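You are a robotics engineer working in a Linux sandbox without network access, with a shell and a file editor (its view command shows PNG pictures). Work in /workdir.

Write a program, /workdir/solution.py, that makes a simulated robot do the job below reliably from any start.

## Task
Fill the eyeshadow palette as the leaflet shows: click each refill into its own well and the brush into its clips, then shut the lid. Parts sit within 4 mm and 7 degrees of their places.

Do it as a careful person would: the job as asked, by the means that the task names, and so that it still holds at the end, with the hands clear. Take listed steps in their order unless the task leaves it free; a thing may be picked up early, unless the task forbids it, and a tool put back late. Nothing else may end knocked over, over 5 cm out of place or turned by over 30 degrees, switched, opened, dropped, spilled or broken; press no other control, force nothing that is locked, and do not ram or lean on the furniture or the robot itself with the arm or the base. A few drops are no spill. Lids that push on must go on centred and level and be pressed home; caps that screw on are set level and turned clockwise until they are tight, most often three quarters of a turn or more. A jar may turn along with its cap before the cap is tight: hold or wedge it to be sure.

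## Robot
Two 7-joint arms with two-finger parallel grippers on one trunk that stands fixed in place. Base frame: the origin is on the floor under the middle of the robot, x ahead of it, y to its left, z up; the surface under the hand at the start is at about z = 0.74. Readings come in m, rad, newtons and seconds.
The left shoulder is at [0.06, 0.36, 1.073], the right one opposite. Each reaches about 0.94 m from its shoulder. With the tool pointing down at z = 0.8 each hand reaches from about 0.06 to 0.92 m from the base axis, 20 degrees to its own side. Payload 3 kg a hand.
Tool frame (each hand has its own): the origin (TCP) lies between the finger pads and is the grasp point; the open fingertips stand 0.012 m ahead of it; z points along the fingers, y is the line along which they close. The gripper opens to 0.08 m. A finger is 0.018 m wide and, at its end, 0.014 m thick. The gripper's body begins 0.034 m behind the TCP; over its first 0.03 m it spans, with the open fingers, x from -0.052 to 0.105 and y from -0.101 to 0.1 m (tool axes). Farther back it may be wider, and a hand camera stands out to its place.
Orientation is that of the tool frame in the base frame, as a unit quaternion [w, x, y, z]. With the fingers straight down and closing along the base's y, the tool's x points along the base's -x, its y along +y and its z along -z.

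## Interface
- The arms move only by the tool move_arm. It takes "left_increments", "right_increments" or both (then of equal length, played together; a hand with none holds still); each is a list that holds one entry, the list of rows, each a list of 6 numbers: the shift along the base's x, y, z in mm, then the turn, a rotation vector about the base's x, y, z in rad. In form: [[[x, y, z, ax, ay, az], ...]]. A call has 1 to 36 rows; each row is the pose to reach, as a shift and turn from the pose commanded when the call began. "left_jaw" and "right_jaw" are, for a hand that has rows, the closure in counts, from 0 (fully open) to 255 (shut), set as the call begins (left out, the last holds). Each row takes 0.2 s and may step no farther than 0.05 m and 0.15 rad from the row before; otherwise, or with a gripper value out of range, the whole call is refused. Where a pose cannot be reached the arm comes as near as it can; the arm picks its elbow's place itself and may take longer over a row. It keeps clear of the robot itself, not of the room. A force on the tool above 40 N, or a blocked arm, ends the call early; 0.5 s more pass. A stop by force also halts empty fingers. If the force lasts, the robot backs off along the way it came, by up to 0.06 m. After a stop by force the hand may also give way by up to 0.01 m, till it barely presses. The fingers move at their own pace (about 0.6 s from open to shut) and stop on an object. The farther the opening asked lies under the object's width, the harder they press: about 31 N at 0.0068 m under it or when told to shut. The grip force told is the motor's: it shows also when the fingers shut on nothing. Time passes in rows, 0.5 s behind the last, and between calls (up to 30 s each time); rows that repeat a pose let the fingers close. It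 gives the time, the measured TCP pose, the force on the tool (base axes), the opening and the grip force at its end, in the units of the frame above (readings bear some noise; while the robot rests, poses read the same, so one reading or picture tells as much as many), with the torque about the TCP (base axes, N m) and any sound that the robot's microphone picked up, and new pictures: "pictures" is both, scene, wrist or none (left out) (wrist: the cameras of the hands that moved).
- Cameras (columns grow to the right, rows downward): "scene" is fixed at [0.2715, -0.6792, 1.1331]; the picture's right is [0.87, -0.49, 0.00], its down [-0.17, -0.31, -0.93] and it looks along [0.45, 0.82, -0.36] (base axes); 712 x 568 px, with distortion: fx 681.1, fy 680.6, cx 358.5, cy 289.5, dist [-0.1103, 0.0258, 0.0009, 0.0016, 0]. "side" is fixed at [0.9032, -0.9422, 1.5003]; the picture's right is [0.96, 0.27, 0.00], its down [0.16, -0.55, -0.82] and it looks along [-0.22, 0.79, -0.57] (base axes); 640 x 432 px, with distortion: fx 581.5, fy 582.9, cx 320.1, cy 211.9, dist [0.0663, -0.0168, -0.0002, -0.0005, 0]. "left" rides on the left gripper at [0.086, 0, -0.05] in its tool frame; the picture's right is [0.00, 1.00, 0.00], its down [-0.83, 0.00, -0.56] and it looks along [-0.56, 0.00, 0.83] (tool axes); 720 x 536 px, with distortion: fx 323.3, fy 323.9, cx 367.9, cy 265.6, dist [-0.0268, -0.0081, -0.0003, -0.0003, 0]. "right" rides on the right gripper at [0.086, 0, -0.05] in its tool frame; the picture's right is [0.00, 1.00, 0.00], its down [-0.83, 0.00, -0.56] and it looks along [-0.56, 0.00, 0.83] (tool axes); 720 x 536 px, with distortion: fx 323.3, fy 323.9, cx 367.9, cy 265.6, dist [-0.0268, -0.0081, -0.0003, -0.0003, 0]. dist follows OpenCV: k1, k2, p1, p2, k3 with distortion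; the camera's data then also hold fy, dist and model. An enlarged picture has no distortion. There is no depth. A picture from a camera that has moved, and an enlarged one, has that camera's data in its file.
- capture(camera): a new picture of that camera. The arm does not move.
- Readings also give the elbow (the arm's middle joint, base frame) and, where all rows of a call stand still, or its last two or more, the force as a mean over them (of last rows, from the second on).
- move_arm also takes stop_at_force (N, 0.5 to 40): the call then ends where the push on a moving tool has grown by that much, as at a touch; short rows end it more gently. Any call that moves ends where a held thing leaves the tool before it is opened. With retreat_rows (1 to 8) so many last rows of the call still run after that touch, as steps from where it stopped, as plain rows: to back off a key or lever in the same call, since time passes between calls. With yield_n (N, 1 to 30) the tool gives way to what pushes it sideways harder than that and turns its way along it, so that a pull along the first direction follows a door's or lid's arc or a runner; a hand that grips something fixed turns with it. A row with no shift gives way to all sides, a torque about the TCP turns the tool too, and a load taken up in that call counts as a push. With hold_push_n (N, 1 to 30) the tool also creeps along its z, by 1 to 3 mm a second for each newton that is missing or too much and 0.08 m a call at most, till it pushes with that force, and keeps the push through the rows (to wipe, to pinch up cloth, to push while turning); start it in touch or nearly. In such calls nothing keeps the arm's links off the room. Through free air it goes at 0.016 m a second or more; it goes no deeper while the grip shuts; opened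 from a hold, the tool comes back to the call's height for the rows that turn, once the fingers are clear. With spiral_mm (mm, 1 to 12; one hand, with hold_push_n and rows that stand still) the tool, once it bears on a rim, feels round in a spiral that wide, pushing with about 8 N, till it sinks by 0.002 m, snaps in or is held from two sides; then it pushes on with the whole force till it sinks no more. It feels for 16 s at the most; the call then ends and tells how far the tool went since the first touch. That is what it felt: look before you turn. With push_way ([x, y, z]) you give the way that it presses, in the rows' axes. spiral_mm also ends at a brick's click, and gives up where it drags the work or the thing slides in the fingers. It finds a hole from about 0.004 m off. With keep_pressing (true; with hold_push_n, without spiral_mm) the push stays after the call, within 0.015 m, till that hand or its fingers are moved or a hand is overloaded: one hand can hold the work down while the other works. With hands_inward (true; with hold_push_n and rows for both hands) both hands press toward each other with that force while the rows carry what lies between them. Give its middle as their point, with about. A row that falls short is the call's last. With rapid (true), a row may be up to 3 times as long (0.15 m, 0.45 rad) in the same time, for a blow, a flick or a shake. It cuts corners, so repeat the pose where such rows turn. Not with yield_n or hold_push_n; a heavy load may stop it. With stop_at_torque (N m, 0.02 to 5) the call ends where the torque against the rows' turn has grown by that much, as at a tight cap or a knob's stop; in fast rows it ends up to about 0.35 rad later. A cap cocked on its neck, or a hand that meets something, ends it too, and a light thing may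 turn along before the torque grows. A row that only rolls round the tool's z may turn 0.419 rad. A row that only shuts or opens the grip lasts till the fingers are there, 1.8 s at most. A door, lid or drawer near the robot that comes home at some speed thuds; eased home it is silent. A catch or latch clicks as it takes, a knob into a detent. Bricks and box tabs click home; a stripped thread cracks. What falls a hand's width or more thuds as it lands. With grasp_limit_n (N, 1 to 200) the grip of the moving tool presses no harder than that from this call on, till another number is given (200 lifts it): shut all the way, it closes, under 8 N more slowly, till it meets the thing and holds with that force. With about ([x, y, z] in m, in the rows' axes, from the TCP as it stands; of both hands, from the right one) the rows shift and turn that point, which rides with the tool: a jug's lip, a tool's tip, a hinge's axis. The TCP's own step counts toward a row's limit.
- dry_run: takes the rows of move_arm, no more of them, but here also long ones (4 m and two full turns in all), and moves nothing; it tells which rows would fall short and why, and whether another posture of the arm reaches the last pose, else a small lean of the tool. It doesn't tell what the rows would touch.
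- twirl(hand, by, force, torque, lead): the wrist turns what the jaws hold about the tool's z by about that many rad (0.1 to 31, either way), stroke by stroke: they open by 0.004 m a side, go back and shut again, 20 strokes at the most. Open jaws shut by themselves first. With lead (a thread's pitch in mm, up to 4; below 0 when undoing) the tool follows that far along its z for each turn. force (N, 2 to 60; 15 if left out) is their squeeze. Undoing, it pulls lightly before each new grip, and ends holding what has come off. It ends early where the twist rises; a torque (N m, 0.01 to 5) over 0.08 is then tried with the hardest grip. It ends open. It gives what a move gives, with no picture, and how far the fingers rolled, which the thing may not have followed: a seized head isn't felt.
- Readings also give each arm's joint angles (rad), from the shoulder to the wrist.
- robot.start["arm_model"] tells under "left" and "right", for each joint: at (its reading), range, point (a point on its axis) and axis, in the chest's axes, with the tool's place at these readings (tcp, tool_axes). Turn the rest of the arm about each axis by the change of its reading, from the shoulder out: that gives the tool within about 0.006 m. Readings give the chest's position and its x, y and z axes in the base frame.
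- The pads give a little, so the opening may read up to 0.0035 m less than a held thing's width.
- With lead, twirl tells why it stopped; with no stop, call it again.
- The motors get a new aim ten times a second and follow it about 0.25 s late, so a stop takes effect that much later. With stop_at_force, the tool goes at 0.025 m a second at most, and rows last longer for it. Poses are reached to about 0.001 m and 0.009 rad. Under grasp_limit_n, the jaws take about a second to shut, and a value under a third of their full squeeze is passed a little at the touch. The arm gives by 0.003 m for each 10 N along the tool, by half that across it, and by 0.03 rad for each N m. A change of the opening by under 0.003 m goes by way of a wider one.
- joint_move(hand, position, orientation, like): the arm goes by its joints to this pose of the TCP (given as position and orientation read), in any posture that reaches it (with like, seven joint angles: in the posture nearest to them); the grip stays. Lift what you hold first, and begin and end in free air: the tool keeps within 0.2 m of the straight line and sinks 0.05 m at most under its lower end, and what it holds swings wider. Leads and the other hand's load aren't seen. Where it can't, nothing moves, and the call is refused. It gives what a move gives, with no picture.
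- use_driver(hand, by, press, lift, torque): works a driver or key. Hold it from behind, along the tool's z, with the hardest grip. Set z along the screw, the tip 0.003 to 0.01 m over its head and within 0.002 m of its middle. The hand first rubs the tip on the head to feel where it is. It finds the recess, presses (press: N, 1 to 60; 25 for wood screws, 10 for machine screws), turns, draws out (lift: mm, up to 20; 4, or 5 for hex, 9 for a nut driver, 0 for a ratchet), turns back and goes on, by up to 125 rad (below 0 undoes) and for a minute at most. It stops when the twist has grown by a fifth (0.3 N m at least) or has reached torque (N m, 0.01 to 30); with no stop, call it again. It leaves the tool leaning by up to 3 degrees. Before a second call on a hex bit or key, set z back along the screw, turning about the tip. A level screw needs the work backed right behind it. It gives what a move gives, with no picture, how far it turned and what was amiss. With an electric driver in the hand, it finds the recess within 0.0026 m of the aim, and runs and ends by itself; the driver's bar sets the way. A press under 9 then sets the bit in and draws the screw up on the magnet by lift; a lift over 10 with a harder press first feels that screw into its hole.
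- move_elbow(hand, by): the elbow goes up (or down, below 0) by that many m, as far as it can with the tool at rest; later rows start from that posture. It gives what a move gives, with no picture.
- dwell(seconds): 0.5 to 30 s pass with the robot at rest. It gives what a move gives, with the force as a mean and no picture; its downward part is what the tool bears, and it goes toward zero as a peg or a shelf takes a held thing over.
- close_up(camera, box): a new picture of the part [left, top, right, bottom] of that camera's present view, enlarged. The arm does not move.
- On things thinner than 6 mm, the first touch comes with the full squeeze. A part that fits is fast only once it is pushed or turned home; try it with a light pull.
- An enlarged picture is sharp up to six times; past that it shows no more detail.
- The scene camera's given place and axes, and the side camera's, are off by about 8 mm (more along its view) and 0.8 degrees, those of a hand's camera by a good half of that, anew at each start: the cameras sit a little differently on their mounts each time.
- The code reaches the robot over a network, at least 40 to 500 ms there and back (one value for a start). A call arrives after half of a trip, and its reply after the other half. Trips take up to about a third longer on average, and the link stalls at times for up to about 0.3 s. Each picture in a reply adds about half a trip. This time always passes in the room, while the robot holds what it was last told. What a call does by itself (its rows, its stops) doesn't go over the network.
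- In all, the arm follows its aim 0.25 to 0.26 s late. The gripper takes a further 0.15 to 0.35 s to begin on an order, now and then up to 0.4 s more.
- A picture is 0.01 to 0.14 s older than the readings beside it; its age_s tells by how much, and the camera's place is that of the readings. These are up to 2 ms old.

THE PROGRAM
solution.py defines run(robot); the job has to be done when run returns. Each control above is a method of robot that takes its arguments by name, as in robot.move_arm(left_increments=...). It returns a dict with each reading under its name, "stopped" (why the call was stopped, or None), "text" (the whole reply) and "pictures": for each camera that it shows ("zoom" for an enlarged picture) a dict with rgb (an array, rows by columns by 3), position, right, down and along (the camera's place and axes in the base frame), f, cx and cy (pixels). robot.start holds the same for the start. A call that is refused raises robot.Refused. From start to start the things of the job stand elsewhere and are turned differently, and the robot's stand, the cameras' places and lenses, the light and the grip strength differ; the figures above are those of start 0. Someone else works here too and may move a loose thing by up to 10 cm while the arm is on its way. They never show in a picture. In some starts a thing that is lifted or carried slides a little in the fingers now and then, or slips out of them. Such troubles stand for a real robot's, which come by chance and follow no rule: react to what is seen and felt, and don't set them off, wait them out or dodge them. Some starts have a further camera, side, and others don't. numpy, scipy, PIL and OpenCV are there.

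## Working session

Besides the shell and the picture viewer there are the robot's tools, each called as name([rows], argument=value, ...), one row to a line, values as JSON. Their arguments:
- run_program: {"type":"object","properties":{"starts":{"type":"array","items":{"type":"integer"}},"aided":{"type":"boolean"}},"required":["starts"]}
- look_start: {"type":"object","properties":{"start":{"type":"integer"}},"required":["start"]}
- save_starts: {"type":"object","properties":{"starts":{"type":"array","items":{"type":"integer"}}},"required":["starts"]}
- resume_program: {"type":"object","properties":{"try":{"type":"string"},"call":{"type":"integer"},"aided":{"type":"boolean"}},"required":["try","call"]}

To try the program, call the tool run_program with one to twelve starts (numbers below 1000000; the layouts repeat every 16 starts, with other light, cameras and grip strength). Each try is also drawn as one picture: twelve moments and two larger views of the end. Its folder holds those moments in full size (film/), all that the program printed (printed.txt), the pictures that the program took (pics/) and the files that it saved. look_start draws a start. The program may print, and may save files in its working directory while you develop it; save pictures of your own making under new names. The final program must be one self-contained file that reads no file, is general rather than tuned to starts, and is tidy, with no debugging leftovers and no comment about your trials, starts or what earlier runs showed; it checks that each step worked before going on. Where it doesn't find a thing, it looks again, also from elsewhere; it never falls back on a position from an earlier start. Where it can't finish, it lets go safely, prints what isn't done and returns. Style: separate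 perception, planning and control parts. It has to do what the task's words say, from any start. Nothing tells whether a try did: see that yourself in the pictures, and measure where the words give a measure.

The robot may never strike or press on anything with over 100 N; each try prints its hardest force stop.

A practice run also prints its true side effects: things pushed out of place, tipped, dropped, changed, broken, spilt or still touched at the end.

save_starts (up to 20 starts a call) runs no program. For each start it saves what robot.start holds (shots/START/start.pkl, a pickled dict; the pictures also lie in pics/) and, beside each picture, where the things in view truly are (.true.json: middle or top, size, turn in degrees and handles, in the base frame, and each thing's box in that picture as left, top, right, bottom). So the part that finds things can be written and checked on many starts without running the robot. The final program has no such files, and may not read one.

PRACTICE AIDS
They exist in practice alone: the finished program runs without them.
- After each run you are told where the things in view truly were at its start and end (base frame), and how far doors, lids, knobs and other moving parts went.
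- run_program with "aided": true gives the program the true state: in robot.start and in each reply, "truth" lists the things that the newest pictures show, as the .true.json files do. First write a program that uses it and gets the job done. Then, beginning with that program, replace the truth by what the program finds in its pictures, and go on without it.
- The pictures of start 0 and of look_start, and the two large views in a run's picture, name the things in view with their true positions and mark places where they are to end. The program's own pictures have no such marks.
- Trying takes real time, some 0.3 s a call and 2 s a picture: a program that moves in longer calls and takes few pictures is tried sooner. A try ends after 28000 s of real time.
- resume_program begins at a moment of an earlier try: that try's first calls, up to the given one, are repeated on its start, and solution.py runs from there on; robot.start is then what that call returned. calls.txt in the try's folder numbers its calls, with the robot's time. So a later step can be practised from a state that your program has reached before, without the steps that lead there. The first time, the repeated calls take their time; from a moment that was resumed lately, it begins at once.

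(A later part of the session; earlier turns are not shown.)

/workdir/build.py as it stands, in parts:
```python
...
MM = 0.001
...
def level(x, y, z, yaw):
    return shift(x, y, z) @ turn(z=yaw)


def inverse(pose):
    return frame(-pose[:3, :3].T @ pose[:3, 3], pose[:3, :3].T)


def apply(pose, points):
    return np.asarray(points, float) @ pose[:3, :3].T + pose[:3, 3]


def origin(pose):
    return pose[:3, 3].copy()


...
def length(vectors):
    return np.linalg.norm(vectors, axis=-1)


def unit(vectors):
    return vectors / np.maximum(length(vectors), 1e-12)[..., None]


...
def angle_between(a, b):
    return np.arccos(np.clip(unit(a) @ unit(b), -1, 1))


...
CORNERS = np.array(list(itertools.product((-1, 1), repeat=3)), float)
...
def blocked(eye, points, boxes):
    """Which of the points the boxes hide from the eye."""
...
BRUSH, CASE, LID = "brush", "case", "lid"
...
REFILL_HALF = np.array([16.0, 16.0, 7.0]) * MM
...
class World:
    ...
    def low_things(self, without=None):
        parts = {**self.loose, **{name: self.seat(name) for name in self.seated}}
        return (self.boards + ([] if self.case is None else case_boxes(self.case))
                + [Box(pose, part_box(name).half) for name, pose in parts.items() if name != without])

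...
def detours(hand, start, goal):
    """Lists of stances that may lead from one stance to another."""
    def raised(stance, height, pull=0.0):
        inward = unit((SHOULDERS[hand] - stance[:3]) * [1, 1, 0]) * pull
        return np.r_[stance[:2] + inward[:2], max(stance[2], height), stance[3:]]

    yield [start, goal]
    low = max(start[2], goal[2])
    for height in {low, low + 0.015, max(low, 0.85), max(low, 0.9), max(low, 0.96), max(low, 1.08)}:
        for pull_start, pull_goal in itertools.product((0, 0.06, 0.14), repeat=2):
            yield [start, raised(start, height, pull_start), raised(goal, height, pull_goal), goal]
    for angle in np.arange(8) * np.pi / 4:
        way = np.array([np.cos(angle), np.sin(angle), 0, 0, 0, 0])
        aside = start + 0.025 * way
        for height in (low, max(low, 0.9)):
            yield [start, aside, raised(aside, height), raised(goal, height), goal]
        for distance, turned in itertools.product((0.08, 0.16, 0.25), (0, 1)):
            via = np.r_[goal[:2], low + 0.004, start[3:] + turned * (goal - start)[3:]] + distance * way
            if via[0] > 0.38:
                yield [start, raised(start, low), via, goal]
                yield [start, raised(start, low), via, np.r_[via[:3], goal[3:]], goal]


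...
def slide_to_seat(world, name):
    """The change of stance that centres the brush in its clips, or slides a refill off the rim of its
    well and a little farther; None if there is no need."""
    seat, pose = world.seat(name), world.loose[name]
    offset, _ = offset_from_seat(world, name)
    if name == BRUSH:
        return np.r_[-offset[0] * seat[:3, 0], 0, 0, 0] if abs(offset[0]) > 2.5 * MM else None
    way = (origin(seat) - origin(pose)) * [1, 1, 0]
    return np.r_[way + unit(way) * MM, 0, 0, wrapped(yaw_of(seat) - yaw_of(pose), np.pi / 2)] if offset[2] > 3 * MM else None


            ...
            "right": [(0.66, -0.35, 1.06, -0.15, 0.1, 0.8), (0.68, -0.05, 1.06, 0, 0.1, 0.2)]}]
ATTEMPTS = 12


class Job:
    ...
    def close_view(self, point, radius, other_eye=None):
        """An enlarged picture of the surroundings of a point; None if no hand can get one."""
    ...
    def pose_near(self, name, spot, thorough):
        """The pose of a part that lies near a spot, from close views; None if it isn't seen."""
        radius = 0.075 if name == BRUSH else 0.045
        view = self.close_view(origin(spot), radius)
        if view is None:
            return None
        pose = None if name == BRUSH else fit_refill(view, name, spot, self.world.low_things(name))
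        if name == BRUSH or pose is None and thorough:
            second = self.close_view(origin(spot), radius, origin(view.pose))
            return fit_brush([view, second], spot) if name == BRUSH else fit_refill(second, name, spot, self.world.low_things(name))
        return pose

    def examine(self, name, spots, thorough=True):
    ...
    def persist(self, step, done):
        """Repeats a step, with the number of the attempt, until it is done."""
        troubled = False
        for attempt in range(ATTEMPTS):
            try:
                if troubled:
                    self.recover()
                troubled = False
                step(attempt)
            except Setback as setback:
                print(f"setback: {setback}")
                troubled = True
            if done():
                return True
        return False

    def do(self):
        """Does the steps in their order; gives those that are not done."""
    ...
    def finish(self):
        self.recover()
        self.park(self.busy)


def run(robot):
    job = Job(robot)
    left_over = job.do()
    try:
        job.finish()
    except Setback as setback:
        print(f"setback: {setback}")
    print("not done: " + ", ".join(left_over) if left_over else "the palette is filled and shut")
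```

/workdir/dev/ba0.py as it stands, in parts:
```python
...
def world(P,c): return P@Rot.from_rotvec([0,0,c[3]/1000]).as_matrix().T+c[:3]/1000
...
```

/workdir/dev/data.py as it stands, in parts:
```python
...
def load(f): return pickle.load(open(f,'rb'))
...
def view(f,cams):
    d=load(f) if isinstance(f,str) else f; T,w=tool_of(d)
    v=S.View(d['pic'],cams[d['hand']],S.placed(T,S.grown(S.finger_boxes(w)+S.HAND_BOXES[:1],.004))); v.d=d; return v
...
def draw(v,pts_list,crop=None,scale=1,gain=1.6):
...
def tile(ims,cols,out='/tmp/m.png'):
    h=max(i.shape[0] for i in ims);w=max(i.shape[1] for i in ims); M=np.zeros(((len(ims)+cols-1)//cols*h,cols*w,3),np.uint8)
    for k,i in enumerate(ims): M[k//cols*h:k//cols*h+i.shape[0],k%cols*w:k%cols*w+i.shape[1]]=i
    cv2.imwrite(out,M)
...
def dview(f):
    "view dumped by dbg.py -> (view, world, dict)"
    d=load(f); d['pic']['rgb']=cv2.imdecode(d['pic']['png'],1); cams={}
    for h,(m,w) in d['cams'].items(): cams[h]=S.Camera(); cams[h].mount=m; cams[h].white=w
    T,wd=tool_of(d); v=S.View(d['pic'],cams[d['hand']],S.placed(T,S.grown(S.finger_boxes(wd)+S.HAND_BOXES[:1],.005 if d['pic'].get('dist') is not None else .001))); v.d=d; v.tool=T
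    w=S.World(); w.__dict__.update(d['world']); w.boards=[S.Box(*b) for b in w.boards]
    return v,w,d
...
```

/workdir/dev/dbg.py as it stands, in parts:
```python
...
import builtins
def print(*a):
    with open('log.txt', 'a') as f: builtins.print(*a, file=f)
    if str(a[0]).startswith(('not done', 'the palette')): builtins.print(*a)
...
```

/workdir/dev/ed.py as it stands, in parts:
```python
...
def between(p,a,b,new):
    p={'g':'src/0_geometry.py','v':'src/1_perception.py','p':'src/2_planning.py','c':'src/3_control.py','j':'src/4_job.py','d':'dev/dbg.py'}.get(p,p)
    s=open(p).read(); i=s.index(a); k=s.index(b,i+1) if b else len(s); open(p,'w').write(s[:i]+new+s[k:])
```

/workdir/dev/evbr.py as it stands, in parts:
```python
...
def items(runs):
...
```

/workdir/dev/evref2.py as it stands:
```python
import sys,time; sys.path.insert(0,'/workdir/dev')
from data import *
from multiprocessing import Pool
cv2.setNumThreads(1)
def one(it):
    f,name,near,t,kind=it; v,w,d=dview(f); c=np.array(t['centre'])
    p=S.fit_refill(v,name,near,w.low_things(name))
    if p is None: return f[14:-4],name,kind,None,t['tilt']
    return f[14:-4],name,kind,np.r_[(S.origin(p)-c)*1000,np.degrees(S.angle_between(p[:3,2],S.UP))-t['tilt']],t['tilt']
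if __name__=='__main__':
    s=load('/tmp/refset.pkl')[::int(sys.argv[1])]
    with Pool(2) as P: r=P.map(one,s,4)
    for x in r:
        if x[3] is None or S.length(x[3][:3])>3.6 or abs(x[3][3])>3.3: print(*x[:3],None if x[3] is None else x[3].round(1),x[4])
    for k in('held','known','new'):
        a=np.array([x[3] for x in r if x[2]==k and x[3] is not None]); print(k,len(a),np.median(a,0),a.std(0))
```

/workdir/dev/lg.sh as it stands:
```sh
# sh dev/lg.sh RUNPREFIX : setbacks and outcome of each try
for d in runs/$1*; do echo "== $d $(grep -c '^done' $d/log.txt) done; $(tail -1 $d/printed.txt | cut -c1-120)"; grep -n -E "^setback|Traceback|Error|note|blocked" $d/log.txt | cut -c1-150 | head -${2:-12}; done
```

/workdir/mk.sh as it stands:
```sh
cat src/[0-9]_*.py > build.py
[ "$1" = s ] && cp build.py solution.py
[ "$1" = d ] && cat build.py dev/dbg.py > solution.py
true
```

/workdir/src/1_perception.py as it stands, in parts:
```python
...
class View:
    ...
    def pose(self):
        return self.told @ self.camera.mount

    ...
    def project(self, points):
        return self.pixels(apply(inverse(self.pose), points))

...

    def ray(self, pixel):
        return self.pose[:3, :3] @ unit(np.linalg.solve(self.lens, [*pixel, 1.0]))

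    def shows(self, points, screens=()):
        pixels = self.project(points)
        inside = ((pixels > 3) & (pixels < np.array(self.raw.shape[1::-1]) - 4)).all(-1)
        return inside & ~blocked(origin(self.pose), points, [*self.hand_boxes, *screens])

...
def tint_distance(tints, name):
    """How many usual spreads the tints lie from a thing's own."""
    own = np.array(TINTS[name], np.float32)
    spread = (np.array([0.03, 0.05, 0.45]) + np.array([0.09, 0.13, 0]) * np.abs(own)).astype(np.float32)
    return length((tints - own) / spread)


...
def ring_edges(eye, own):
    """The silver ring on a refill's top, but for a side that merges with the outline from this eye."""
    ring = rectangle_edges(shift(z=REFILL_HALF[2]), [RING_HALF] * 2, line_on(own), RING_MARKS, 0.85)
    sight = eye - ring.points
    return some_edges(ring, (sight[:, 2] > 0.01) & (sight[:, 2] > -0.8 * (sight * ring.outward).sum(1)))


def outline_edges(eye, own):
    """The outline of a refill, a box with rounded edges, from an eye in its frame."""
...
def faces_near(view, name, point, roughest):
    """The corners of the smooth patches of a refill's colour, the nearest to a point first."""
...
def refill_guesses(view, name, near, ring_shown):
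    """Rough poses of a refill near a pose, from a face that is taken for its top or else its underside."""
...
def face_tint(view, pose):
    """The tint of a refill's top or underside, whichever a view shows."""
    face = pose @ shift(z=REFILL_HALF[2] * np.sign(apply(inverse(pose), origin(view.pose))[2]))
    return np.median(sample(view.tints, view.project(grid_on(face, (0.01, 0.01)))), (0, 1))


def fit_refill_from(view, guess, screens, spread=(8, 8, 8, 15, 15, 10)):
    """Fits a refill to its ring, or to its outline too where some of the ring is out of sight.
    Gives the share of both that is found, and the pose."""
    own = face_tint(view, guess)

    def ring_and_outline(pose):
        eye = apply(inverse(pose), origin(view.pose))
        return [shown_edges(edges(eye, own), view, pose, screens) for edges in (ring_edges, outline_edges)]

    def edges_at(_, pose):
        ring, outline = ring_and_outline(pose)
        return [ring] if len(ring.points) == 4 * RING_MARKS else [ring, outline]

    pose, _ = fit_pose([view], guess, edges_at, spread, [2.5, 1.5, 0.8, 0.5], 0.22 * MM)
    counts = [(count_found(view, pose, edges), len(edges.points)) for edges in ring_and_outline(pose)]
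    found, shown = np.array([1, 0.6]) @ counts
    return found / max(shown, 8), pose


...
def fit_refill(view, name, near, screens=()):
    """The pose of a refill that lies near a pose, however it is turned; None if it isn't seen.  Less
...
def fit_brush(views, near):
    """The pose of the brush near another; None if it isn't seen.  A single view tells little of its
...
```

View /tmp/m.png

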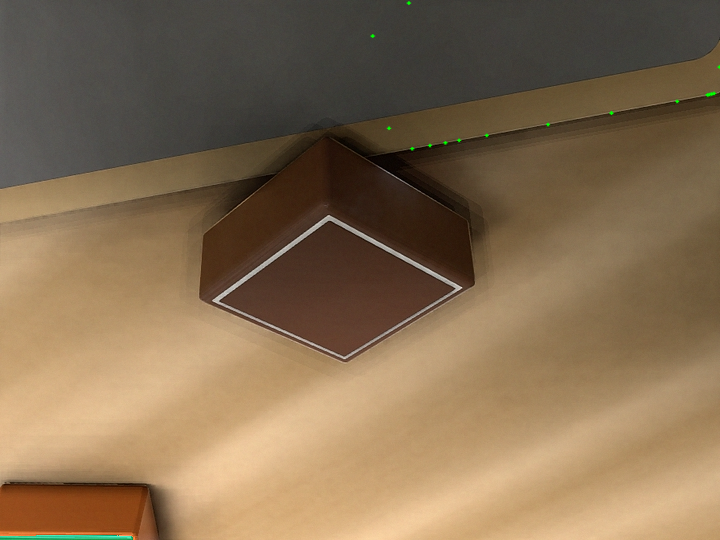

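```bash
cd /workdir; cat > /tmp/e.py <<'EOF'
import sys; sys.path.insert(0,'/workdir/dev'); from ed import *
sub('v','''    def shows(self, points, screens=()):
        pixels = self.project(points)
        inside = ((pixels > 3) & (pixels < np.array(self.raw.shape[1::-1]) - 4)).all(-1)
        return inside & ~blocked(''','''    def covers(self, points):
        pixels = self.project(points)
        return ((pixels > 3) & (pixels < np.array(self.raw.shape[1::-1]) - 4)).all(-1)

    def shows(self, points, screens=()):
        return self.covers(points) & ~blocked(''')
sub('v','''    return found / max(shown, 8), pose
''','''    in_picture = view.covers(apply(pose, CORNERS * REFILL_HALF)).sum() > 5
    return in_picture * found / max(shown, 8), pose
''')
sub('v','''    def ray(self, pixel):
        return self.pose[:3, :3] @ unit(np.linalg.solve(self.lens, [*pixel, 1.0]))

''','')
sub('p','''            yield [start, raised(start, height, pull_start), raised(goal, height, pull_goal), goal]
''','''            yield [start, raised(start, height, pull_start), raised(goal, height, pull_goal), goal]
        over_start, over_goal = raised(start, height), raised(goal, height)
        yield [start, over_start, np.r_[over_goal[:5], start[5]], over_goal, goal]
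        yield [start, over_start, np.r_[over_start[:5], goal[5]], over_goal, goal]
''')
sub('p',"if offset[2] > 3 * MM else None","if offset[2] > 2.5 * MM else None")
EOF
python3 /tmp/e.py; sh mk.sh; grep -n "\.ray(" src/* ; export OMP_NUM_THREADS=1; python3 dev/refset.py 019 017; time python3 dev/evref2.py 1 | cut -c1-150
```

```text
506 {'held': 205, 'new': 123, 'known': 178}
019_start32/v183 brown known None 15
019_start39/v210 teal known None 180
019_start39/v242 teal known None 90
019_start39/v258 teal new None 90
019_start39/v280 teal known None 90
019_start39/v295 teal new None 90
019_start39/v327 teal known None 90
019_start39/v341 teal new None 90
019_start39/v362 teal known None 90
019_start39/v378 teal new None 90
019_start39/v380 teal new None 90
019_start42/v150 brown known None 0
017_start31/v174 brown known [-0.7  0.7  0.2  3.4] 0
held 205 [ 0.06   0.039 -0.257  0.209] [0.624 0.701 0.746 0.684]
known 171 [ 0.175  0.039 -0.276  0.271] [0.758 0.737 0.799 0.506]
new 118 [ 0.467  0.273 -1.197  0.229] [0.739 0.882 0.963 0.404]
real	0m24.767s
user	0m47.484s
sys	0m1.355s
```

```bash
cd /workdir; cat > /tmp/t2.py <<'EOF'
import sys; sys.path.insert(0,'/workdir/dev')
from data import *
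ims=[]
for n in (258,295,341,378,380):
  v,w,d=dview(f'/workdir/runs/019_start39/v{n:03d}.pkl'); c=np.array(d['truth']['teal']['centre'])
  def pts(p):
    eye=S.apply(S.inverse(p),S.origin(v.pose)); return S.apply(p,np.r_[S.ring_edges(eye,np.zeros(3)).points,S.outline_edges(eye,np.zeros(3)).points])
  near=S.level(c[0]+.005,c[1]-.004,.75,0); res=[]
  for rs in (True,False):
    for g in S.refill_guesses(v,'teal',near,rs):
      sh,q=S.fit_refill_from(v,g,w.low_things('teal')); res.append((sh,q)); 
      if sh>.5: print(n,rs,round(sh,2),(S.origin(q)*1000).round(1),np.degrees(S.angle_between(q[:3,2],S.UP)).round(1),S.tint_distance(S.face_tint(v,g),'teal').round(1))
  ims.append(draw(v,[(pts(max(res,key=lambda r:r[0])[1]),(0,255,0))]+[(f,(0,0,255)) for f in S.faces_near(v,'teal',c,.09)],(c,.035,320),1,1.6))
tile(ims,5)
EOF
python3 /tmp/t2.py
```

```text
258 False 0.65 [733.6 -48.  721.8] 114.1 1.0
258 False 0.55 [731.4 -54.1 720.9] 111.1 1.0
258 False 0.6 [735.4 -50.6 719.1] 110.1 1.0
258 False 0.55 [733.8 -47.2 722. ] 117.2 1.0
295 False 0.6 [734.9 -50.6 720.6] 113.4 1.1
295 False 0.55 [732.3 -55.8 720.4] 109.9 1.2
295 False 0.55 [734.8 -50.8 720.5] 112.8 1.2
295 False 0.55 [732.7 -55.4 720.3] 108.3 1.2
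295 False 0.55 [733.4 -48.5 722.6] 116.5 1.2
341 False 0.55 [665.1  -8.2 723.5] 109.7 1.3
341 False 0.55 [661.5 -14.  723.1] 117.4 1.3
341 False 0.55 [666.8 -10.9 720.9] 104.8 1.3
341 False 0.55 [664.5 -14.2 720.6] 113.7 1.3
378 False 0.6 [665.9 -10.6 721.7] 111.5 1.4
378 False 0.55 [663.4 -16.2 720.8] 113.9 1.3
378 False 0.6 [664.7 -17.  719.5] 114.4 1.4
378 False 0.55 [666.4 -11.4 720.9] 109.9 1.3
380 False 0.65 [625.8  13.5 765.7] 162.2 1.4
```

View /tmp/m.png

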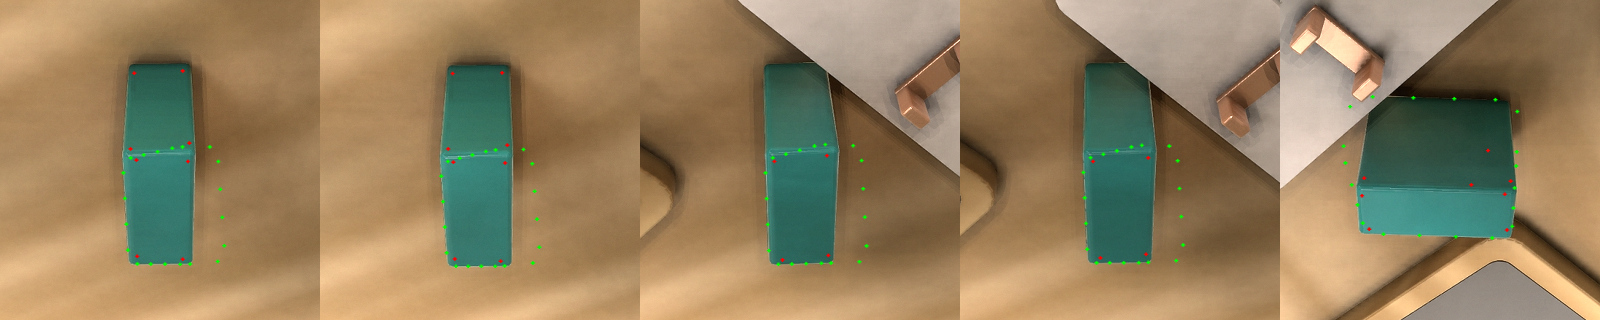

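```bash
cd /workdir; cat dev/moved.py; for r in 014 015 016 017 019; do python3 dev/moved.py $r 2>&1 | cut -c1-160 | head -24; done; ls runs/019_start42; head -c 1500 runs/019_start42/printed.txt
```

```text
"when did non-part things move (from truth in dumps)"
import sys; sys.path.insert(0,'/workdir/dev')
from data import *
for run in sorted(glob.glob(f'/workdir/runs/{sys.argv[1]}*')):
    last={}
    for f in sorted(glob.glob(run+'/v*.pkl')):
        d=load(f)
        for n,t in d['truth'].items():
            c=np.array(t['centre'])
            if n in last and S.length(c-last[n][0])>.0025 and (n not in S.PARTS or len(sys.argv)>2 and not(d['held'] and d['held'][0]==n)): print(run[14:],last[n][1],f[-7:-4],n,last[n][0],c,t.get('yaw'),t.get('tilt'))
            last[n]=c,f[-7:-4]
015_start24 160 162 pearl knob [ 0.86  -0.037  1.418] [0.92  0.013 1.418] -90.0 0
015_start24 224 227 pearl knob [0.92  0.013 1.418] [ 0.86  -0.037  1.418] -90.0 0
017_start18 097 113 palette lid [0.637 0.212 0.797] [0.612 0.184 0.817] None None
017_start18 126 137 palette lid [0.612 0.184 0.817] [0.637 0.212 0.797] None None
017_start18 254 256 pearl knob [0.86  0.013 1.418] [0.92  0.063 1.418] -90.0 0
017_start19 185 202 refill board [0.673 0.405 0.744] [0.655 0.406 0.744] -90.0 0
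017_start19 272 289 palette lid [0.711 0.154 0.797] [0.673 0.155 0.817] None None
017_start19 345 356 palette lid [0.673 0.155 0.817] [0.71  0.154 0.798] None None
019_start39 124 140 palette lid [0.603 0.199 0.797] [0.612 0.163 0.817] None None
019_start39 151 163 palette lid [0.612 0.163 0.817] [0.602 0.199 0.798] None None
019_start39 260 280 palette case [0.63  0.096 0.751] [0.632 0.094 0.751] 16.0 0
019_start39 297 319 palette lid [0.602 0.198 0.797] [0.613 0.16  0.817] None None
019_start39 319 327 palette lid [0.613 0.16  0.817] [0.602 0.198 0.797] None None
019_start43 186 189 palette case [0.547 0.043 0.751] [0.547 0.04  0.751] 168.0 0
019_start43 186 189 palette lid [ 0.525 -0.062  0.797] [ 0.525 -0.066  0.797] None None
calls.txt
film
film.png
log.txt
pics
printed.txt
solution.py
v003.pkl
v005.pkl
v008.pkl
v010.pkl
v012.pkl
v014.pkl
v016.pkl
v018.pkl
v020.pkl
v022.pkl
v024.pkl
v028.pkl
v030.pkl
v032.pkl
v034.pkl
v036.pkl
v038.pkl
v040.pkl
v042.pkl
v044.pkl
v046.pkl
v048.pkl
v050.pkl
v052.pkl
v054.pkl
v056.pkl
v062.pkl
v065.pkl
v068.pkl
v076.pkl
v082.pkl
v085.pkl
v087.pkl
v090.pkl
v098.pkl
v104.pkl
v107.pkl
v109.pkl
v111.pkl
v114.pkl
v121.pkl
v128.pkl
v131.pkl
v133.pkl
v135.pkl
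v137.pkl
v139.pkl
v142.pkl
v150.pkl
v152.pkl
v154.pkl
v158.pkl
v160.pkl
v162.pkl
v165.pkl
v167.pkl
v173.pkl
v176.pkl
v178.pkl
v181.pkl
v187.pkl
v194.pkl
v197.pkl
v199.pkl
v202.pkl
v210.pkl
v218.pkl
v221.pkl
v224.pkl
v230.pkl
the palette is filled and shut
```

```bash
cd /workdir; cat > /tmp/mv.py <<'EOF'
import sys; sys.path.insert(0,'/workdir/dev')
from data import *
import re
for run in sorted(sum((glob.glob(f'/workdir/runs/{a}*') for a in sys.argv[1:]),[])):
    first={}; touched=set(); log=open(run+'/log.txt').read() if os.path.exists(run+'/log.txt') else ''
    shoved={m.group(2):int(m.group(1)) for m in reversed(list(re.finditer(r'shove (\d+) (\w+)',log)))}
    for f in sorted(glob.glob(run+'/v*.pkl')):
        d=load(f); k=int(f[-7:-4])
        if d['held']: touched.add(d['held'][0])
        for n,t in d['truth'].items():
            if n in touched or n in('pearl knob','palette lid') or shoved.get(n,9999)<k: continue
            c=np.array(t['centre'])
            if n in first and S.length(c-first[n][0])>.008:
                picks=[(int(a),b) for a,b in re.findall(r' pick (\d+) (\w+)',log) if first[n][1]-25<int(a)<=k]
                print(run[14:],first[n][1],k,n,first[n][0],c,t.get('tilt'),picks[-2:])
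            first[n]=c,k
EOF
python3 /tmp/mv.py 01
```

```text
Traceback (most recent call last):
  File "/tmp/mv.py", line 8, in <module>
    d=load(f); k=int(f[-7:-4])
                 ~~~^^^^^^^^^^
ValueError: invalid literal for int() with base 10: '1_h'
```

```bash
cd /workdir; sed -i "s#run+'/v\*.pkl'#run+'/v[0-9][0-9][0-9].pkl'#" /tmp/mv.py; python3 /tmp/mv.py 01
```

```text
015_start24 148 154 teal [ 0.61  -0.064  0.753] [ 0.598 -0.067  0.747] 0 []
015_start24 200 215 brown [0.561 0.155 0.747] [0.54  0.21  0.747] 0 []
017_start18 113 126 cream [0.734 0.131 0.747] [0.57  0.    0.747] 0 [(109, 'cream')]
017_start19 185 202 refill board [0.673 0.405 0.744] [0.655 0.406 0.744] 0 [(171, 'teal')]
017_start19 329 343 brush [0.728 0.07  0.745] [0.448 0.116 0.745] 124 [(309, 'brush'), (325, 'brush')]
017_start29 80 93 pink [ 0.773 -0.248  0.756] [0.57  0.029 0.747] 0 [(76, 'pink'), (93, 'pink')]
017_start30 181 188 orange [0.751 0.156 0.747] [0.63  0.099 0.761] 0 [(179, 'orange'), (188, 'orange')]
017_start31 113 126 cream [0.72  0.389 0.756] [0.601 0.001 0.747] 0 [(109, 'cream'), (126, 'cream')]
019_start39 65 74 purple [0.758 0.178 0.747] [0.713 0.105 0.756] 27 [(61, 'purple'), (74, 'purple')]
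019_start39 78 87 purple [0.713 0.105 0.756] [0.672 0.123 0.761] 0 [(74, 'purple'), (87, 'purple')]
019_start39 140 151 cream [0.539 0.235 0.747] [0.42  0.181 0.747] 0 [(136, 'cream')]
019_start39 185 192 teal [ 0.736 -0.035  0.747] [ 0.675 -0.005  0.747] 180 [(183, 'teal')]
019_start39 227 240 teal [ 0.675 -0.005  0.747] [ 0.692 -0.027  0.756] 90 [(224, 'teal'), (240, 'teal')]
019_start42 142 150 brown [0.704 0.323 0.752] [0.696 0.412 0.747] 0 [(118, 'teal'), (146, 'brown')]
019_start43 82 89 pink [0.668 0.093 0.747] [0.641 0.069 0.753] 29 [(58, 'purple'), (79, 'pink')]
019_start47 108 121 cream [0.72  0.389 0.756] [0.601 0.001 0.747] 0 [(104, 'cream'), (121, 'cream')]
```

```bash
cd /workdir; cat > /tmp/e.py <<'EOF'
import sys; sys.path.insert(0,'/workdir/dev'); from ed import *
sub('j','''        view = self.close_view(origin(spot), radius)
        if view is None:
            return None
        pose = None if name == BRUSH else fit_refill(view, name, spot, self.world.low_things(name))
        if name == BRUSH or pose is None and thorough:
            second = self.close_view(origin(spot), radius, origin(view.pose))
            return fit_brush([view, second], spot) if name == BRUSH else fit_refill(second, name, spot, self.world.low_things(name))
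        return pose
''','''        screens = self.world.low_things(name)
        view = self.close_view(origin(spot), radius)
        if view is None:
            return None
        pose = None if name == BRUSH else fit_refill(view, name, spot, screens)
        if name == BRUSH or pose is None and thorough:
            second = self.close_view(origin(spot), radius, origin(view.pose)) or view
            return fit_brush([view, second], spot) if name == BRUSH else fit_refill(second, name, spot, screens)
        return pose
''')
sub('j','''            except Setback as setback:
                print(f"setback: {setback}")
                troubled = True''','''            except TROUBLES as trouble:
                print(f"setback: {trouble}")
                troubled = True''')
sub('j','''ATTEMPTS = 12
''','''ATTEMPTS = 14
TROUBLES = (Setback, ValueError, ArithmeticError, cv2.error)        # a fit or a plan may also fail numerically
''')
between('j','def run(robot):',None,'''def run(robot):
    job = Job(robot)
    left_over = job.do()
    try:
        job.finish()
    except TROUBLES as trouble:
        print(f"setback: {trouble}")
    print("not done: " + ", ".join(left_over) if left_over else "the palette is filled and shut")
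''')
sub('d','''def print(*a):
''','''import sys
def print(*a):
    if sys.exc_info()[0] not in (None, Setback) and not str(a[0]).startswith('hook'): a = (*a, traceback.format_exc())
''')
EOF
python3 /tmp/e.py; sh mk.sh d; python3 -c "import solution"; df -h /workdir | tail -1; du -sh runs
```

```text
/dev/vda        252G  4.1G   78G   6% /
2.6G	runs
```

run_program(starts=[35,39,33,34,36,37,38,40,45,46], aided=true)

```text
start 35: the program ran to its end; ended at 665 s after 302 calls; force stops 0; side effects: none; picture: runs/020_start35/film.png
truly, at the start (base frame, m): palette case middle [0.603, 0.156, 0.751], turned -91.0 degrees; cream eyeshadow refill middle [0.568, 0.272, 0.747], turned 159.0 degrees; pink eyeshadow refill middle [0.826, -0.161, 0.747], turned -101.0 degrees; purple eyeshadow refill middle [0.657, 0.537, 0.747], turned -17.0 degrees; orange eyeshadow refill middle [0.657, 0.28, 0.747], turned -116.0 degrees; brown eyeshadow refill middle [0.913, 0.4, 0.747], turned -93.0 degrees; teal eyeshadow refill middle [0.664, -0.057, 0.756], turned -88.0 degrees; eyeshadow brush middle [0.73, 0.074, 0.745], turned 178.0 degrees; brush board middle [0.661, -0.044, 0.75], turned -99.0 degrees; palette lid middle [0.711, 0.154, 0.797], turned to 125.0 degrees (shut 0.0, open 125.0); refill board middle [0.673, 0.405, 0.744], turned -90.0 degrees; palette leaflet middle [0.914, 0.144, 0.873], turned -90.0 degrees
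truly, at the end (base frame, m): palette case middle [0.604, 0.156, 0.751], turned -91.0 degrees; cream eyeshadow refill middle [0.637, 0.199, 0.756], turned 179.0 degrees; pink eyeshadow refill middle [0.637, 0.155, 0.756], turned 178.0 degrees; purple eyeshadow refill middle [0.636, 0.111, 0.756], turned -91.0 degrees; orange eyeshadow refill middle [0.589, 0.2, 0.756], turned -91.0 degrees; brown eyeshadow refill middle [0.589, 0.156, 0.756], turned -90.0 degrees; teal eyeshadow refill middle [0.588, 0.112, 0.756], turned -91.0 degrees; eyeshadow brush middle [0.559, 0.156, 0.761], turned -91.0 degrees; refill board middle [0.673, 0.405, 0.744], turned -90.0 degrees
truly, parts that move: palette lid turns from 0 (shut) to 125 (open) degrees: 125 at the start, -0 to 125 on the way, -0 at the end
the palette is filled and shut

start 39: the program ran to its end; ended at 561 s after 255 calls; force stops 0; side effects: none; picture: runs/020_start39/film.png
truly, at the start (base frame, m): palette case middle [0.631, 0.095, 0.751], turned 15.0 degrees; cream eyeshadow refill middle [0.539, 0.235, 0.747], turned -55.0 degrees; pink eyeshadow refill middle [0.729, -0.233, 0.747], turned 43.0 degrees; purple eyeshadow refill middle [0.758, 0.178, 0.747], turned 81.0 degrees; orange eyeshadow refill middle [0.654, 0.322, 0.756], turned -108.0 degrees; brown eyeshadow refill middle [0.82, 0.349, 0.747], turned -126.0 degrees; teal eyeshadow refill middle [0.736, -0.035, 0.747], turned -161.0 degrees; eyeshadow brush middle [0.574, -0.211, 0.754], turned -161.0 degrees; palette lid middle [0.603, 0.199, 0.797], turned to 125.0 degrees (shut 0.0, open 125.0); brush board middle [0.579, -0.139, 0.75], turned -74.0 degrees; refill board middle [0.675, 0.342, 0.744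], turned -90.0 degrees; palette leaflet middle [0.912, 0.054, 0.873], turned -91.0 degrees
truly, at the end (base frame, m): palette case middle [0.63, 0.096, 0.751], turned 15.0 degrees; cream eyeshadow refill middle [0.579, 0.116, 0.756], turned 14.0 degrees; pink eyeshadow refill middle [0.622, 0.127, 0.756], turned 15.0 degrees; purple eyeshadow refill middle [0.664, 0.139, 0.756], turned -165.0 degrees; orange eyeshadow refill middle [0.592, 0.07, 0.756], turned -75.0 degrees; brown eyeshadow refill middle [0.634, 0.081, 0.756], turned -165.0 degrees; teal eyeshadow refill middle [0.677, 0.092, 0.756], turned -74.0 degrees; eyeshadow brush middle [0.642, 0.052, 0.761], turned -165.0 degrees; refill board middle [0.675, 0.342, 0.744], turned -90.0 degrees
truly, parts that move: palette lid turns from 0 (shut) to 125 (open) degrees: 125 at the start, -0 to 125 on the way, -0 at the end
the palette is filled and shut

start 33: the program ran to its end; ended at 530 s after 240 calls; force stops 0; side effects: none; picture: runs/020_start33/film.png
truly, at the start (base frame, m): palette case middle [0.649, -0.025, 0.751], turned -90.0 degrees; cream eyeshadow refill middle [0.491, 0.053, 0.747], turned -9.0 degrees; pink eyeshadow refill middle [0.749, -0.155, 0.756], turned 42.0 degrees; purple eyeshadow refill middle [0.589, 0.224, 0.753], turned -6.0 degrees; orange eyeshadow refill middle [0.781, 0.357, 0.747], turned -99.0 degrees; brown eyeshadow refill middle [0.676, 0.388, 0.747], turned -176.0 degrees; teal eyeshadow refill middle [0.699, -0.274, 0.756], turned -63.0 degrees; eyeshadow brush middle [0.541, -0.209, 0.745], turned -49.0 degrees; brush board middle [0.691, -0.219, 0.75], turned -92.0 degrees; refill board middle [0.673, 0.255, 0.744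], turned -90.0 degrees; palette lid middle [0.756, -0.025, 0.797], turned to 125.0 degrees (shut 0.0, open 125.0); palette leaflet middle [0.893, -0.03, 0.873], turned -87.0 degrees
truly, at the end (base frame, m): palette case middle [0.65, -0.024, 0.751], turned -89.0 degrees; cream eyeshadow refill middle [0.682, 0.021, 0.756], turned 1.0 degrees; pink eyeshadow refill middle [0.683, -0.023, 0.756], turned 0.0 degrees; purple eyeshadow refill middle [0.683, -0.067, 0.756], turned 0.0 degrees; orange eyeshadow refill middle [0.634, 0.02, 0.756], turned -89.0 degrees; brown eyeshadow refill middle [0.635, -0.024, 0.756], turned -179.0 degrees; teal eyeshadow refill middle [0.635, -0.068, 0.756], turned -89.0 degrees; eyeshadow brush middle [0.605, -0.024, 0.761], turned -89.0 degrees
truly, parts that move: palette lid turns from 0 (shut) to 125 (open) degrees: 125 at the start, -0 to 125 on the way, -0 at the end
the palette is filled and shut

start 34: the program ran to its end; ended at 633 s after 285 calls; force stops 0; side effects: none; picture: runs/020_start34/film.png
truly, at the start (base frame, m): palette case middle [0.565, 0.132, 0.751], turned -42.0 degrees; cream eyeshadow refill middle [0.734, 0.131, 0.747], turned -56.0 degrees; pink eyeshadow refill middle [0.718, 0.047, 0.747], turned -42.0 degrees; purple eyeshadow refill middle [0.592, 0.361, 0.752], turned 91.0 degrees; orange eyeshadow refill middle [0.668, 0.433, 0.756], turned 2.0 degrees; brown eyeshadow refill middle [0.581, 0.435, 0.752], turned 103.0 degrees; teal eyeshadow refill middle [0.751, -0.205, 0.756], turned -26.0 degrees; eyeshadow brush middle [0.553, -0.12, 0.745], turned -125.0 degrees; palette lid middle [0.637, 0.212, 0.797], turned to 125.0 degrees (shut 0.0, open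 125.0); brush board middle [0.707, -0.111, 0.75], turned -95.0 degrees; refill board middle [0.679, 0.391, 0.744], turned -79.0 degrees
truly, at the end (base frame, m): palette case middle [0.565, 0.132, 0.751], turned -42.0 degrees; cream eyeshadow refill middle [0.555, 0.186, 0.756], turned -42.0 degrees; pink eyeshadow refill middle [0.587, 0.156, 0.756], turned -42.0 degrees; purple eyeshadow refill middle [0.62, 0.127, 0.756], turned -133.0 degrees; orange eyeshadow refill middle [0.522, 0.151, 0.756], turned -42.0 degrees; brown eyeshadow refill middle [0.555, 0.121, 0.756], turned 138.0 degrees; teal eyeshadow refill middle [0.588, 0.091, 0.756], turned -42.0 degrees; eyeshadow brush middle [0.535, 0.099, 0.761], turned -42.0 degrees; refill board middle [0.679, 0.391, 0.744], turned -79.0 degrees
truly, parts that move: palette lid turns from 0 (shut) to 125 (open) degrees: 125 at the start, -0 to 125 on the way, -0 at the end; pink gift box right lid wing turns from 90 (shut) to 0 (open) degrees: 0 at the start, 0 to 0 on the way, 0 at the end
the palette is filled and shut

start 36: the program ran to its end; ended at 617 s after 271 calls; force stops 0; side effects: none; picture: runs/020_start36/film.png
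truly, at the start (base frame, m): palette case middle [0.679, 0.031, 0.751], turned 162.0 degrees; cream eyeshadow refill middle [0.773, 0.362, 0.752], turned 11.0 degrees; pink eyeshadow refill middle [0.551, -0.173, 0.747], turned -173.0 degrees; purple eyeshadow refill middle [0.511, 0.18, 0.747], turned -18.0 degrees; orange eyeshadow refill middle [0.516, 0.309, 0.747], turned -153.0 degrees; brown eyeshadow refill middle [0.648, 0.193, 0.756], turned -120.0 degrees; teal eyeshadow refill middle [0.73, -0.295, 0.756], turned 121.0 degrees; eyeshadow brush middle [0.772, -0.186, 0.745], turned 100.0 degrees; palette lid middle [0.645, -0.071, 0.797], turned to 125.0 degrees (shut 0.0, open 125.0); refill board middle [0.689, 0.251, 0.744], turned -94.0 degrees; brush board middle [0.674, -0.212, 0.75], turned -94.0 degrees; palette leaflet middle [0.911, 0.01, 0.873], turned -90.0 degrees
truly, at the end (base frame, m): palette case middle [0.679, 0.031, 0.751], turned 162.0 degrees; cream eyeshadow refill middle [0.71, -0.014, 0.756], turned -18.0 degrees; pink eyeshadow refill middle [0.668, 0.0, 0.756], turned 162.0 degrees; purple eyeshadow refill middle [0.627, 0.014, 0.756], turned -18.0 degrees; orange eyeshadow refill middle [0.725, 0.032, 0.756], turned 162.0 degrees; brown eyeshadow refill middle [0.683, 0.046, 0.756], turned -108.0 degrees; teal eyeshadow refill middle [0.641, 0.059, 0.756], turned 162.0 degrees; eyeshadow brush middle [0.693, 0.074, 0.761], turned -18.0 degrees
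truly, parts that move: palette lid turns from 0 (shut) to 125 (open) degrees: 125 at the start, -0 to 125 on the way, -0 at the end
the palette is filled and shut

start 37: the program ran to its end; ended at 507 s after 250 calls; force stops 0; side effects: none; picture: runs/020_start37/film.png
truly, at the start (base frame, m): palette case middle [0.661, -0.056, 0.751], turned -82.0 degrees; cream eyeshadow refill middle [0.695, 0.189, 0.756], turned -74.0 degrees; pink eyeshadow refill middle [0.543, -0.308, 0.747], turned 82.0 degrees; purple eyeshadow refill middle [0.639, 0.072, 0.747], turned -9.0 degrees; orange eyeshadow refill middle [0.684, 0.335, 0.747], turned 109.0 degrees; brown eyeshadow refill middle [0.601, 0.214, 0.747], turned 96.0 degrees; teal eyeshadow refill middle [0.688, -0.399, 0.747], turned -23.0 degrees; eyeshadow brush middle [0.724, -0.286, 0.754], turned 3.0 degrees; refill board middle [0.695, 0.211, 0.744], turned -87.0 degrees; palette lid middle [0.768, -0.041, 0.797], turned to 125.0 degrees (shut 0.0, open 125.0); brush board middle [0.663, -0.26, 0.75], turned -87.0 degrees; palette leaflet middle [0.9, 0.063, 0.873], turned -91.0 degrees
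truly, at the end (base frame, m): palette case middle [0.661, -0.056, 0.751], turned -81.0 degrees; cream eyeshadow refill middle [0.687, -0.007, 0.756], turned -81.0 degrees; pink eyeshadow refill middle [0.694, -0.051, 0.756], turned 99.0 degrees; purple eyeshadow refill middle [0.7, -0.094, 0.756], turned -81.0 degrees; orange eyeshadow refill middle [0.64, -0.015, 0.756], turned 99.0 degrees; brown eyeshadow refill middle [0.646, -0.058, 0.756], turned 99.0 degrees; teal eyeshadow refill middle [0.653, -0.102, 0.756], turned 9.0 degrees; eyeshadow brush middle [0.617, -0.063, 0.761], turned -81.0 degrees
truly, parts that move: palette lid turns from 0 (shut) to 125 (open) degrees: 125 at the start, -0 to 125 on the way, -0 at the end
the palette is filled and shut

start 38: the program ran to its end; ended at 608 s after 243 calls; force stops 0; side effects: none; picture: runs/020_start38/film.png
truly, at the start (base frame, m): palette case middle [0.626, 0.08, 0.751], turned 103.0 degrees; cream eyeshadow refill middle [0.732, 0.277, 0.756], turned -36.0 degrees; pink eyeshadow refill middle [0.635, -0.244, 0.756], turned -96.0 degrees; purple eyeshadow refill middle [0.74, 0.039, 0.747], turned 178.0 degrees; orange eyeshadow refill middle [0.7, 0.212, 0.756], turned -34.0 degrees; brown eyeshadow refill middle [0.615, 0.259, 0.756], turned 100.0 degrees; teal eyeshadow refill middle [0.735, -0.114, 0.747], turned 89.0 degrees; eyeshadow brush middle [0.714, -0.044, 0.745], turned 9.0 degrees; palette lid middle [0.521, 0.056, 0.797], turned to 125.0 degrees (shut 0.0, open 125.0); refill board middle [0.672, 0.306, 0.744], turned -84.0 degrees; brush board middle [0.585, -0.198, 0.75], turned -72.0 degrees; palette leaflet middle [0.918, 0.063, 0.873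], turned -90.0 degrees
truly, at the end (base frame, m): palette case middle [0.626, 0.08, 0.751], turned 103.0 degrees; cream eyeshadow refill middle [0.604, 0.03, 0.756], turned -77.0 degrees; pink eyeshadow refill middle [0.594, 0.073, 0.756], turned -77.0 degrees; purple eyeshadow refill middle [0.584, 0.116, 0.756], turned 13.0 degrees; orange eyeshadow refill middle [0.65, 0.041, 0.756], turned -77.0 degrees; brown eyeshadow refill middle [0.641, 0.084, 0.756], turned 103.0 degrees; teal eyeshadow refill middle [0.631, 0.127, 0.756], turned 103.0 degrees; eyeshadow brush middle [0.67, 0.09, 0.761], turned -78.0 degrees; brush board middle [0.585, -0.198, 0.75], turned -72.0 degrees
truly, parts that move: palette lid turns from 0 (shut) to 125 (open) degrees: 125 at the start, -0 to 125 on the way, -0 at the end
the palette is filled and shut

start 40: the program ran to its end; ended at 806 s after 343 calls; force stops 0; side effects: none; picture: runs/020_start40/film.png
truly, at the start (base frame, m): palette case middle [0.68, 0.078, 0.751], turned 99.0 degrees; cream eyeshadow refill middle [0.732, 0.424, 0.756], turned 73.0 degrees; pink eyeshadow refill middle [0.751, -0.191, 0.753], turned -90.0 degrees; purple eyeshadow refill middle [0.565, 0.336, 0.747], turned -77.0 degrees; orange eyeshadow refill middle [0.757, 0.261, 0.756], turned 127.0 degrees; brown eyeshadow refill middle [0.561, 0.155, 0.747], turned -113.0 degrees; teal eyeshadow refill middle [0.61, -0.064, 0.753], turned 83.0 degrees; eyeshadow brush middle [0.591, -0.203, 0.754], turned -14.0 degrees; refill board middle [0.695, 0.327, 0.744], turned -90.0 degrees; brush board middle [0.673, -0.151, 0.75], turned -104.0 degrees; palette lid middle [0.574, 0.06, 0.797], turned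 to 125.0 degrees (shut 0.0, open 125.0); palette leaflet middle [0.908, 0.039, 0.873], turned -93.0 degrees
truly, at the end (base frame, m): palette case middle [0.677, 0.078, 0.751], turned 101.0 degrees; cream eyeshadow refill middle [0.653, 0.028, 0.756], turned 11.0 degrees; pink eyeshadow refill middle [0.644, 0.072, 0.756], turned -79.0 degrees; purple eyeshadow refill middle [0.636, 0.115, 0.756], turned -79.0 degrees; orange eyeshadow refill middle [0.7, 0.038, 0.756], turned 101.0 degrees; brown eyeshadow refill middle [0.691, 0.081, 0.756], turned -79.0 degrees; teal eyeshadow refill middle [0.683, 0.124, 0.756], turned -169.0 degrees; eyeshadow brush middle [0.721, 0.087, 0.761], turned -79.0 degrees
truly, parts that move: palette lid turns from 0 (shut) to 125 (open) degrees: 125 at the start, -0 to 125 on the way, -0 at the end
the palette is filled and shut

start 45: the program ran to its end; ended at 642 s after 296 calls; force stops 0; side effects: none; picture: runs/020_start45/film.png
truly, at the start (base frame, m): palette case middle [0.682, -0.038, 0.751], turned 174.0 degrees; cream eyeshadow refill middle [0.869, 0.097, 0.747], turned -82.0 degrees; pink eyeshadow refill middle [0.773, -0.248, 0.756], turned -170.0 degrees; purple eyeshadow refill middle [0.688, 0.163, 0.756], turned -68.0 degrees; orange eyeshadow refill middle [0.827, 0.324, 0.747], turned 127.0 degrees; brown eyeshadow refill middle [0.858, 0.036, 0.747], turned 52.0 degrees; teal eyeshadow refill middle [0.848, -0.38, 0.756], turned 45.0 degrees; eyeshadow brush middle [0.877, -0.206, 0.748], turned -125.0 degrees; palette lid middle [0.67, -0.145, 0.797], turned to 125.0 degrees (shut 0.0, open 125.0); brush board middle [0.777, -0.305, 0.75], turned -80.0 degrees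; refill board middle [0.721, 0.178, 0.744], turned -90.0 degrees
truly, at the end (base frame, m): palette case middle [0.682, -0.038, 0.751], turned 174.0 degrees; cream eyeshadow refill middle [0.722, -0.075, 0.756], turned -96.0 degrees; pink eyeshadow refill middle [0.678, -0.071, 0.756], turned 174.0 degrees; purple eyeshadow refill middle [0.635, -0.066, 0.756], turned -96.0 degrees; orange eyeshadow refill middle [0.727, -0.028, 0.756], turned 84.0 degrees; brown eyeshadow refill middle [0.684, -0.023, 0.756], turned 84.0 degrees; teal eyeshadow refill middle [0.64, -0.018, 0.756], turned -6.0 degrees; eyeshadow brush middle [0.687, 0.007, 0.761], turned 174.0 degrees
truly, parts that move: palette lid turns from 0 (shut) to 125 (open) degrees: 125 at the start, -0 to 125 on the way, -0 at the end; pink gift box right lid wing turns from 90 (shut) to 0 (open) degrees: 0 at the start, 0 to 0 on the way, 0 at the end
the palette is filled and shut

start 46: the program ran to its end; ended at 600 s after 234 calls; force stops 0; side effects: none; picture: runs/020_start46/film.png
truly, at the start (base frame, m): palette case middle [0.569, 0.096, 0.751], turned 154.0 degrees; cream eyeshadow refill middle [0.569, 0.408, 0.747], turned 117.0 degrees; pink eyeshadow refill middle [0.845, -0.227, 0.747], turned 80.0 degrees; purple eyeshadow refill middle [0.723, 0.074, 0.747], turned -35.0 degrees; orange eyeshadow refill middle [0.751, 0.156, 0.747], turned 81.0 degrees; brown eyeshadow refill middle [0.786, 0.249, 0.747], turned 8.0 degrees; teal eyeshadow refill middle [0.748, -0.22, 0.747], turned 151.0 degrees; eyeshadow brush middle [0.791, 0.072, 0.745], turned -90.0 degrees; brush board middle [0.611, -0.175, 0.75], turned -83.0 degrees; palette lid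 middle [0.521, 0.0, 0.797], turned to 125.0 degrees (shut 0.0, open 125.0); refill board middle [0.673, 0.305, 0.744], turned -90.0 degrees
truly, at the end (base frame, m): palette case middle [0.569, 0.096, 0.751], turned 154.0 degrees; cream eyeshadow refill middle [0.593, 0.047, 0.756], turned 153.0 degrees; pink eyeshadow refill middle [0.554, 0.066, 0.756], turned -116.0 degrees; purple eyeshadow refill middle [0.514, 0.086, 0.756], turned -26.0 degrees; orange eyeshadow refill middle [0.615, 0.09, 0.756], turned 64.0 degrees; brown eyeshadow refill middle [0.575, 0.109, 0.756], turned -26.0 degrees; teal eyeshadow refill middle [0.536, 0.129, 0.756], turned 154.0 degrees; eyeshadow brush middle [0.589, 0.136, 0.761], turned -26.0 degrees
truly, parts that move: palette lid turns from 0 (shut) to 125 (open) degrees: 125 at the start, -0 to 125 on the way, -0 at the end
the palette is filled and shut
```

```bash
cd /workdir; sh dev/lg.sh 020; python3 /tmp/mv.py 020; cp solution.py dev/solution_020_dbg.py; sh mk.sh s; cp solution.py dev/solution_020_clean.py
```

```text
== runs/020_start33 9 done; the palette is filled and shut
65:setback: the left arm was stopped: stopped in row 14 (left hand): the held thing left the tool; the commanded pose is now the measured one
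== runs/020_start34 9 done; the palette is filled and shut
28:setback: the pink is no longer where it was
== runs/020_start35 9 done; the palette is filled and shut
66:setback: the orange lies otherwise than expected
88:setback: no free path for the left hand
== runs/020_start36 9 done; the palette is filled and shut
12:setback: the purple slipped out of the fingers
== runs/020_start37 9 done; the palette is filled and shut
21:setback: the pink is no longer where it was
== runs/020_start38 9 done; the palette is filled and shut
28:setback: the cream is no longer where it was
== runs/020_start39 9 done; the palette is filled and shut
== runs/020_start40 9 done; the palette is filled and shut
45:setback: the left arm was stopped: stopped in row 20 (left hand): the held thing left the tool; the commanded pose is now the measured one
61:setback: the left arm was stopped: stopped in row 13 (left hand): the held thing left the tool; the commanded pose is now the measured one
89:setback: the brown is no longer where it was
== runs/020_start45 9 done; the palette is filled and shut
39:setback: the left arm was stopped: stopped in row 11 (left hand): the held thing left the tool; the commanded pose is now the measured one
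89:setback: the brush is not seen between the fingers
== runs/020_start46 9 done; the palette is filled and shut
020_start33 177 184 brush [ 0.541 -0.209  0.745] [ 0.576 -0.105  0.746] 8 [(154, 'orange'), (175, 'brush')]
020_start34 82 91 pink [0.718 0.047 0.747] [0.78  0.041 0.747] 0 [(62, 'purple'), (88, 'pink')]
020_start34 148 161 cream [0.734 0.131 0.747] [0.511 0.    0.747] 0 [(142, 'cream')]
020_start35 248 262 brush [0.729 0.067 0.745] [0.45  0.12  0.745] 169 [(245, 'brush')]
020_start36 62 69 purple [0.511 0.18  0.747] [0.625 0.025 0.761] 0 [(60, 'purple'), (69, 'purple')]
020_start37 74 80 pink [ 0.543 -0.308  0.747] [ 0.555 -0.248  0.747] 0 [(55, 'purple'), (78, 'pink')]
020_start38 98 107 cream [0.732 0.277 0.756] [0.678 0.361 0.756] 0 [(79, 'pink'), (102, 'cream')]
020_start39 119 130 cream [0.539 0.235 0.747] [0.418 0.181 0.747] 0 [(115, 'cream')]
020_start40 132 140 teal [ 0.61  -0.064  0.753] [ 0.499 -0.135  0.747] 0 [(126, 'teal')]
020_start40 165 178 teal [ 0.499 -0.135  0.747] [ 0.544 -0.073  0.747] 0 [(162, 'teal')]
020_start40 230 241 brown [0.561 0.155 0.747] [0.48  0.24  0.747] 0 [(226, 'brown'), (241, 'brown')]
020_start40 241 245 brown [0.48  0.24  0.747] [0.481 0.185 0.747] 0 [(226, 'brown'), (241, 'brown')]
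020_start45 79 92 pink [ 0.773 -0.248  0.756] [0.57  0.029 0.747] 0 [(75, 'pink'), (92, 'pink')]
020_start45 121 129 cream [0.869 0.097 0.747] [0.851 0.086 0.747] 0 [(119, 'cream'), (129, 'cream')]
```

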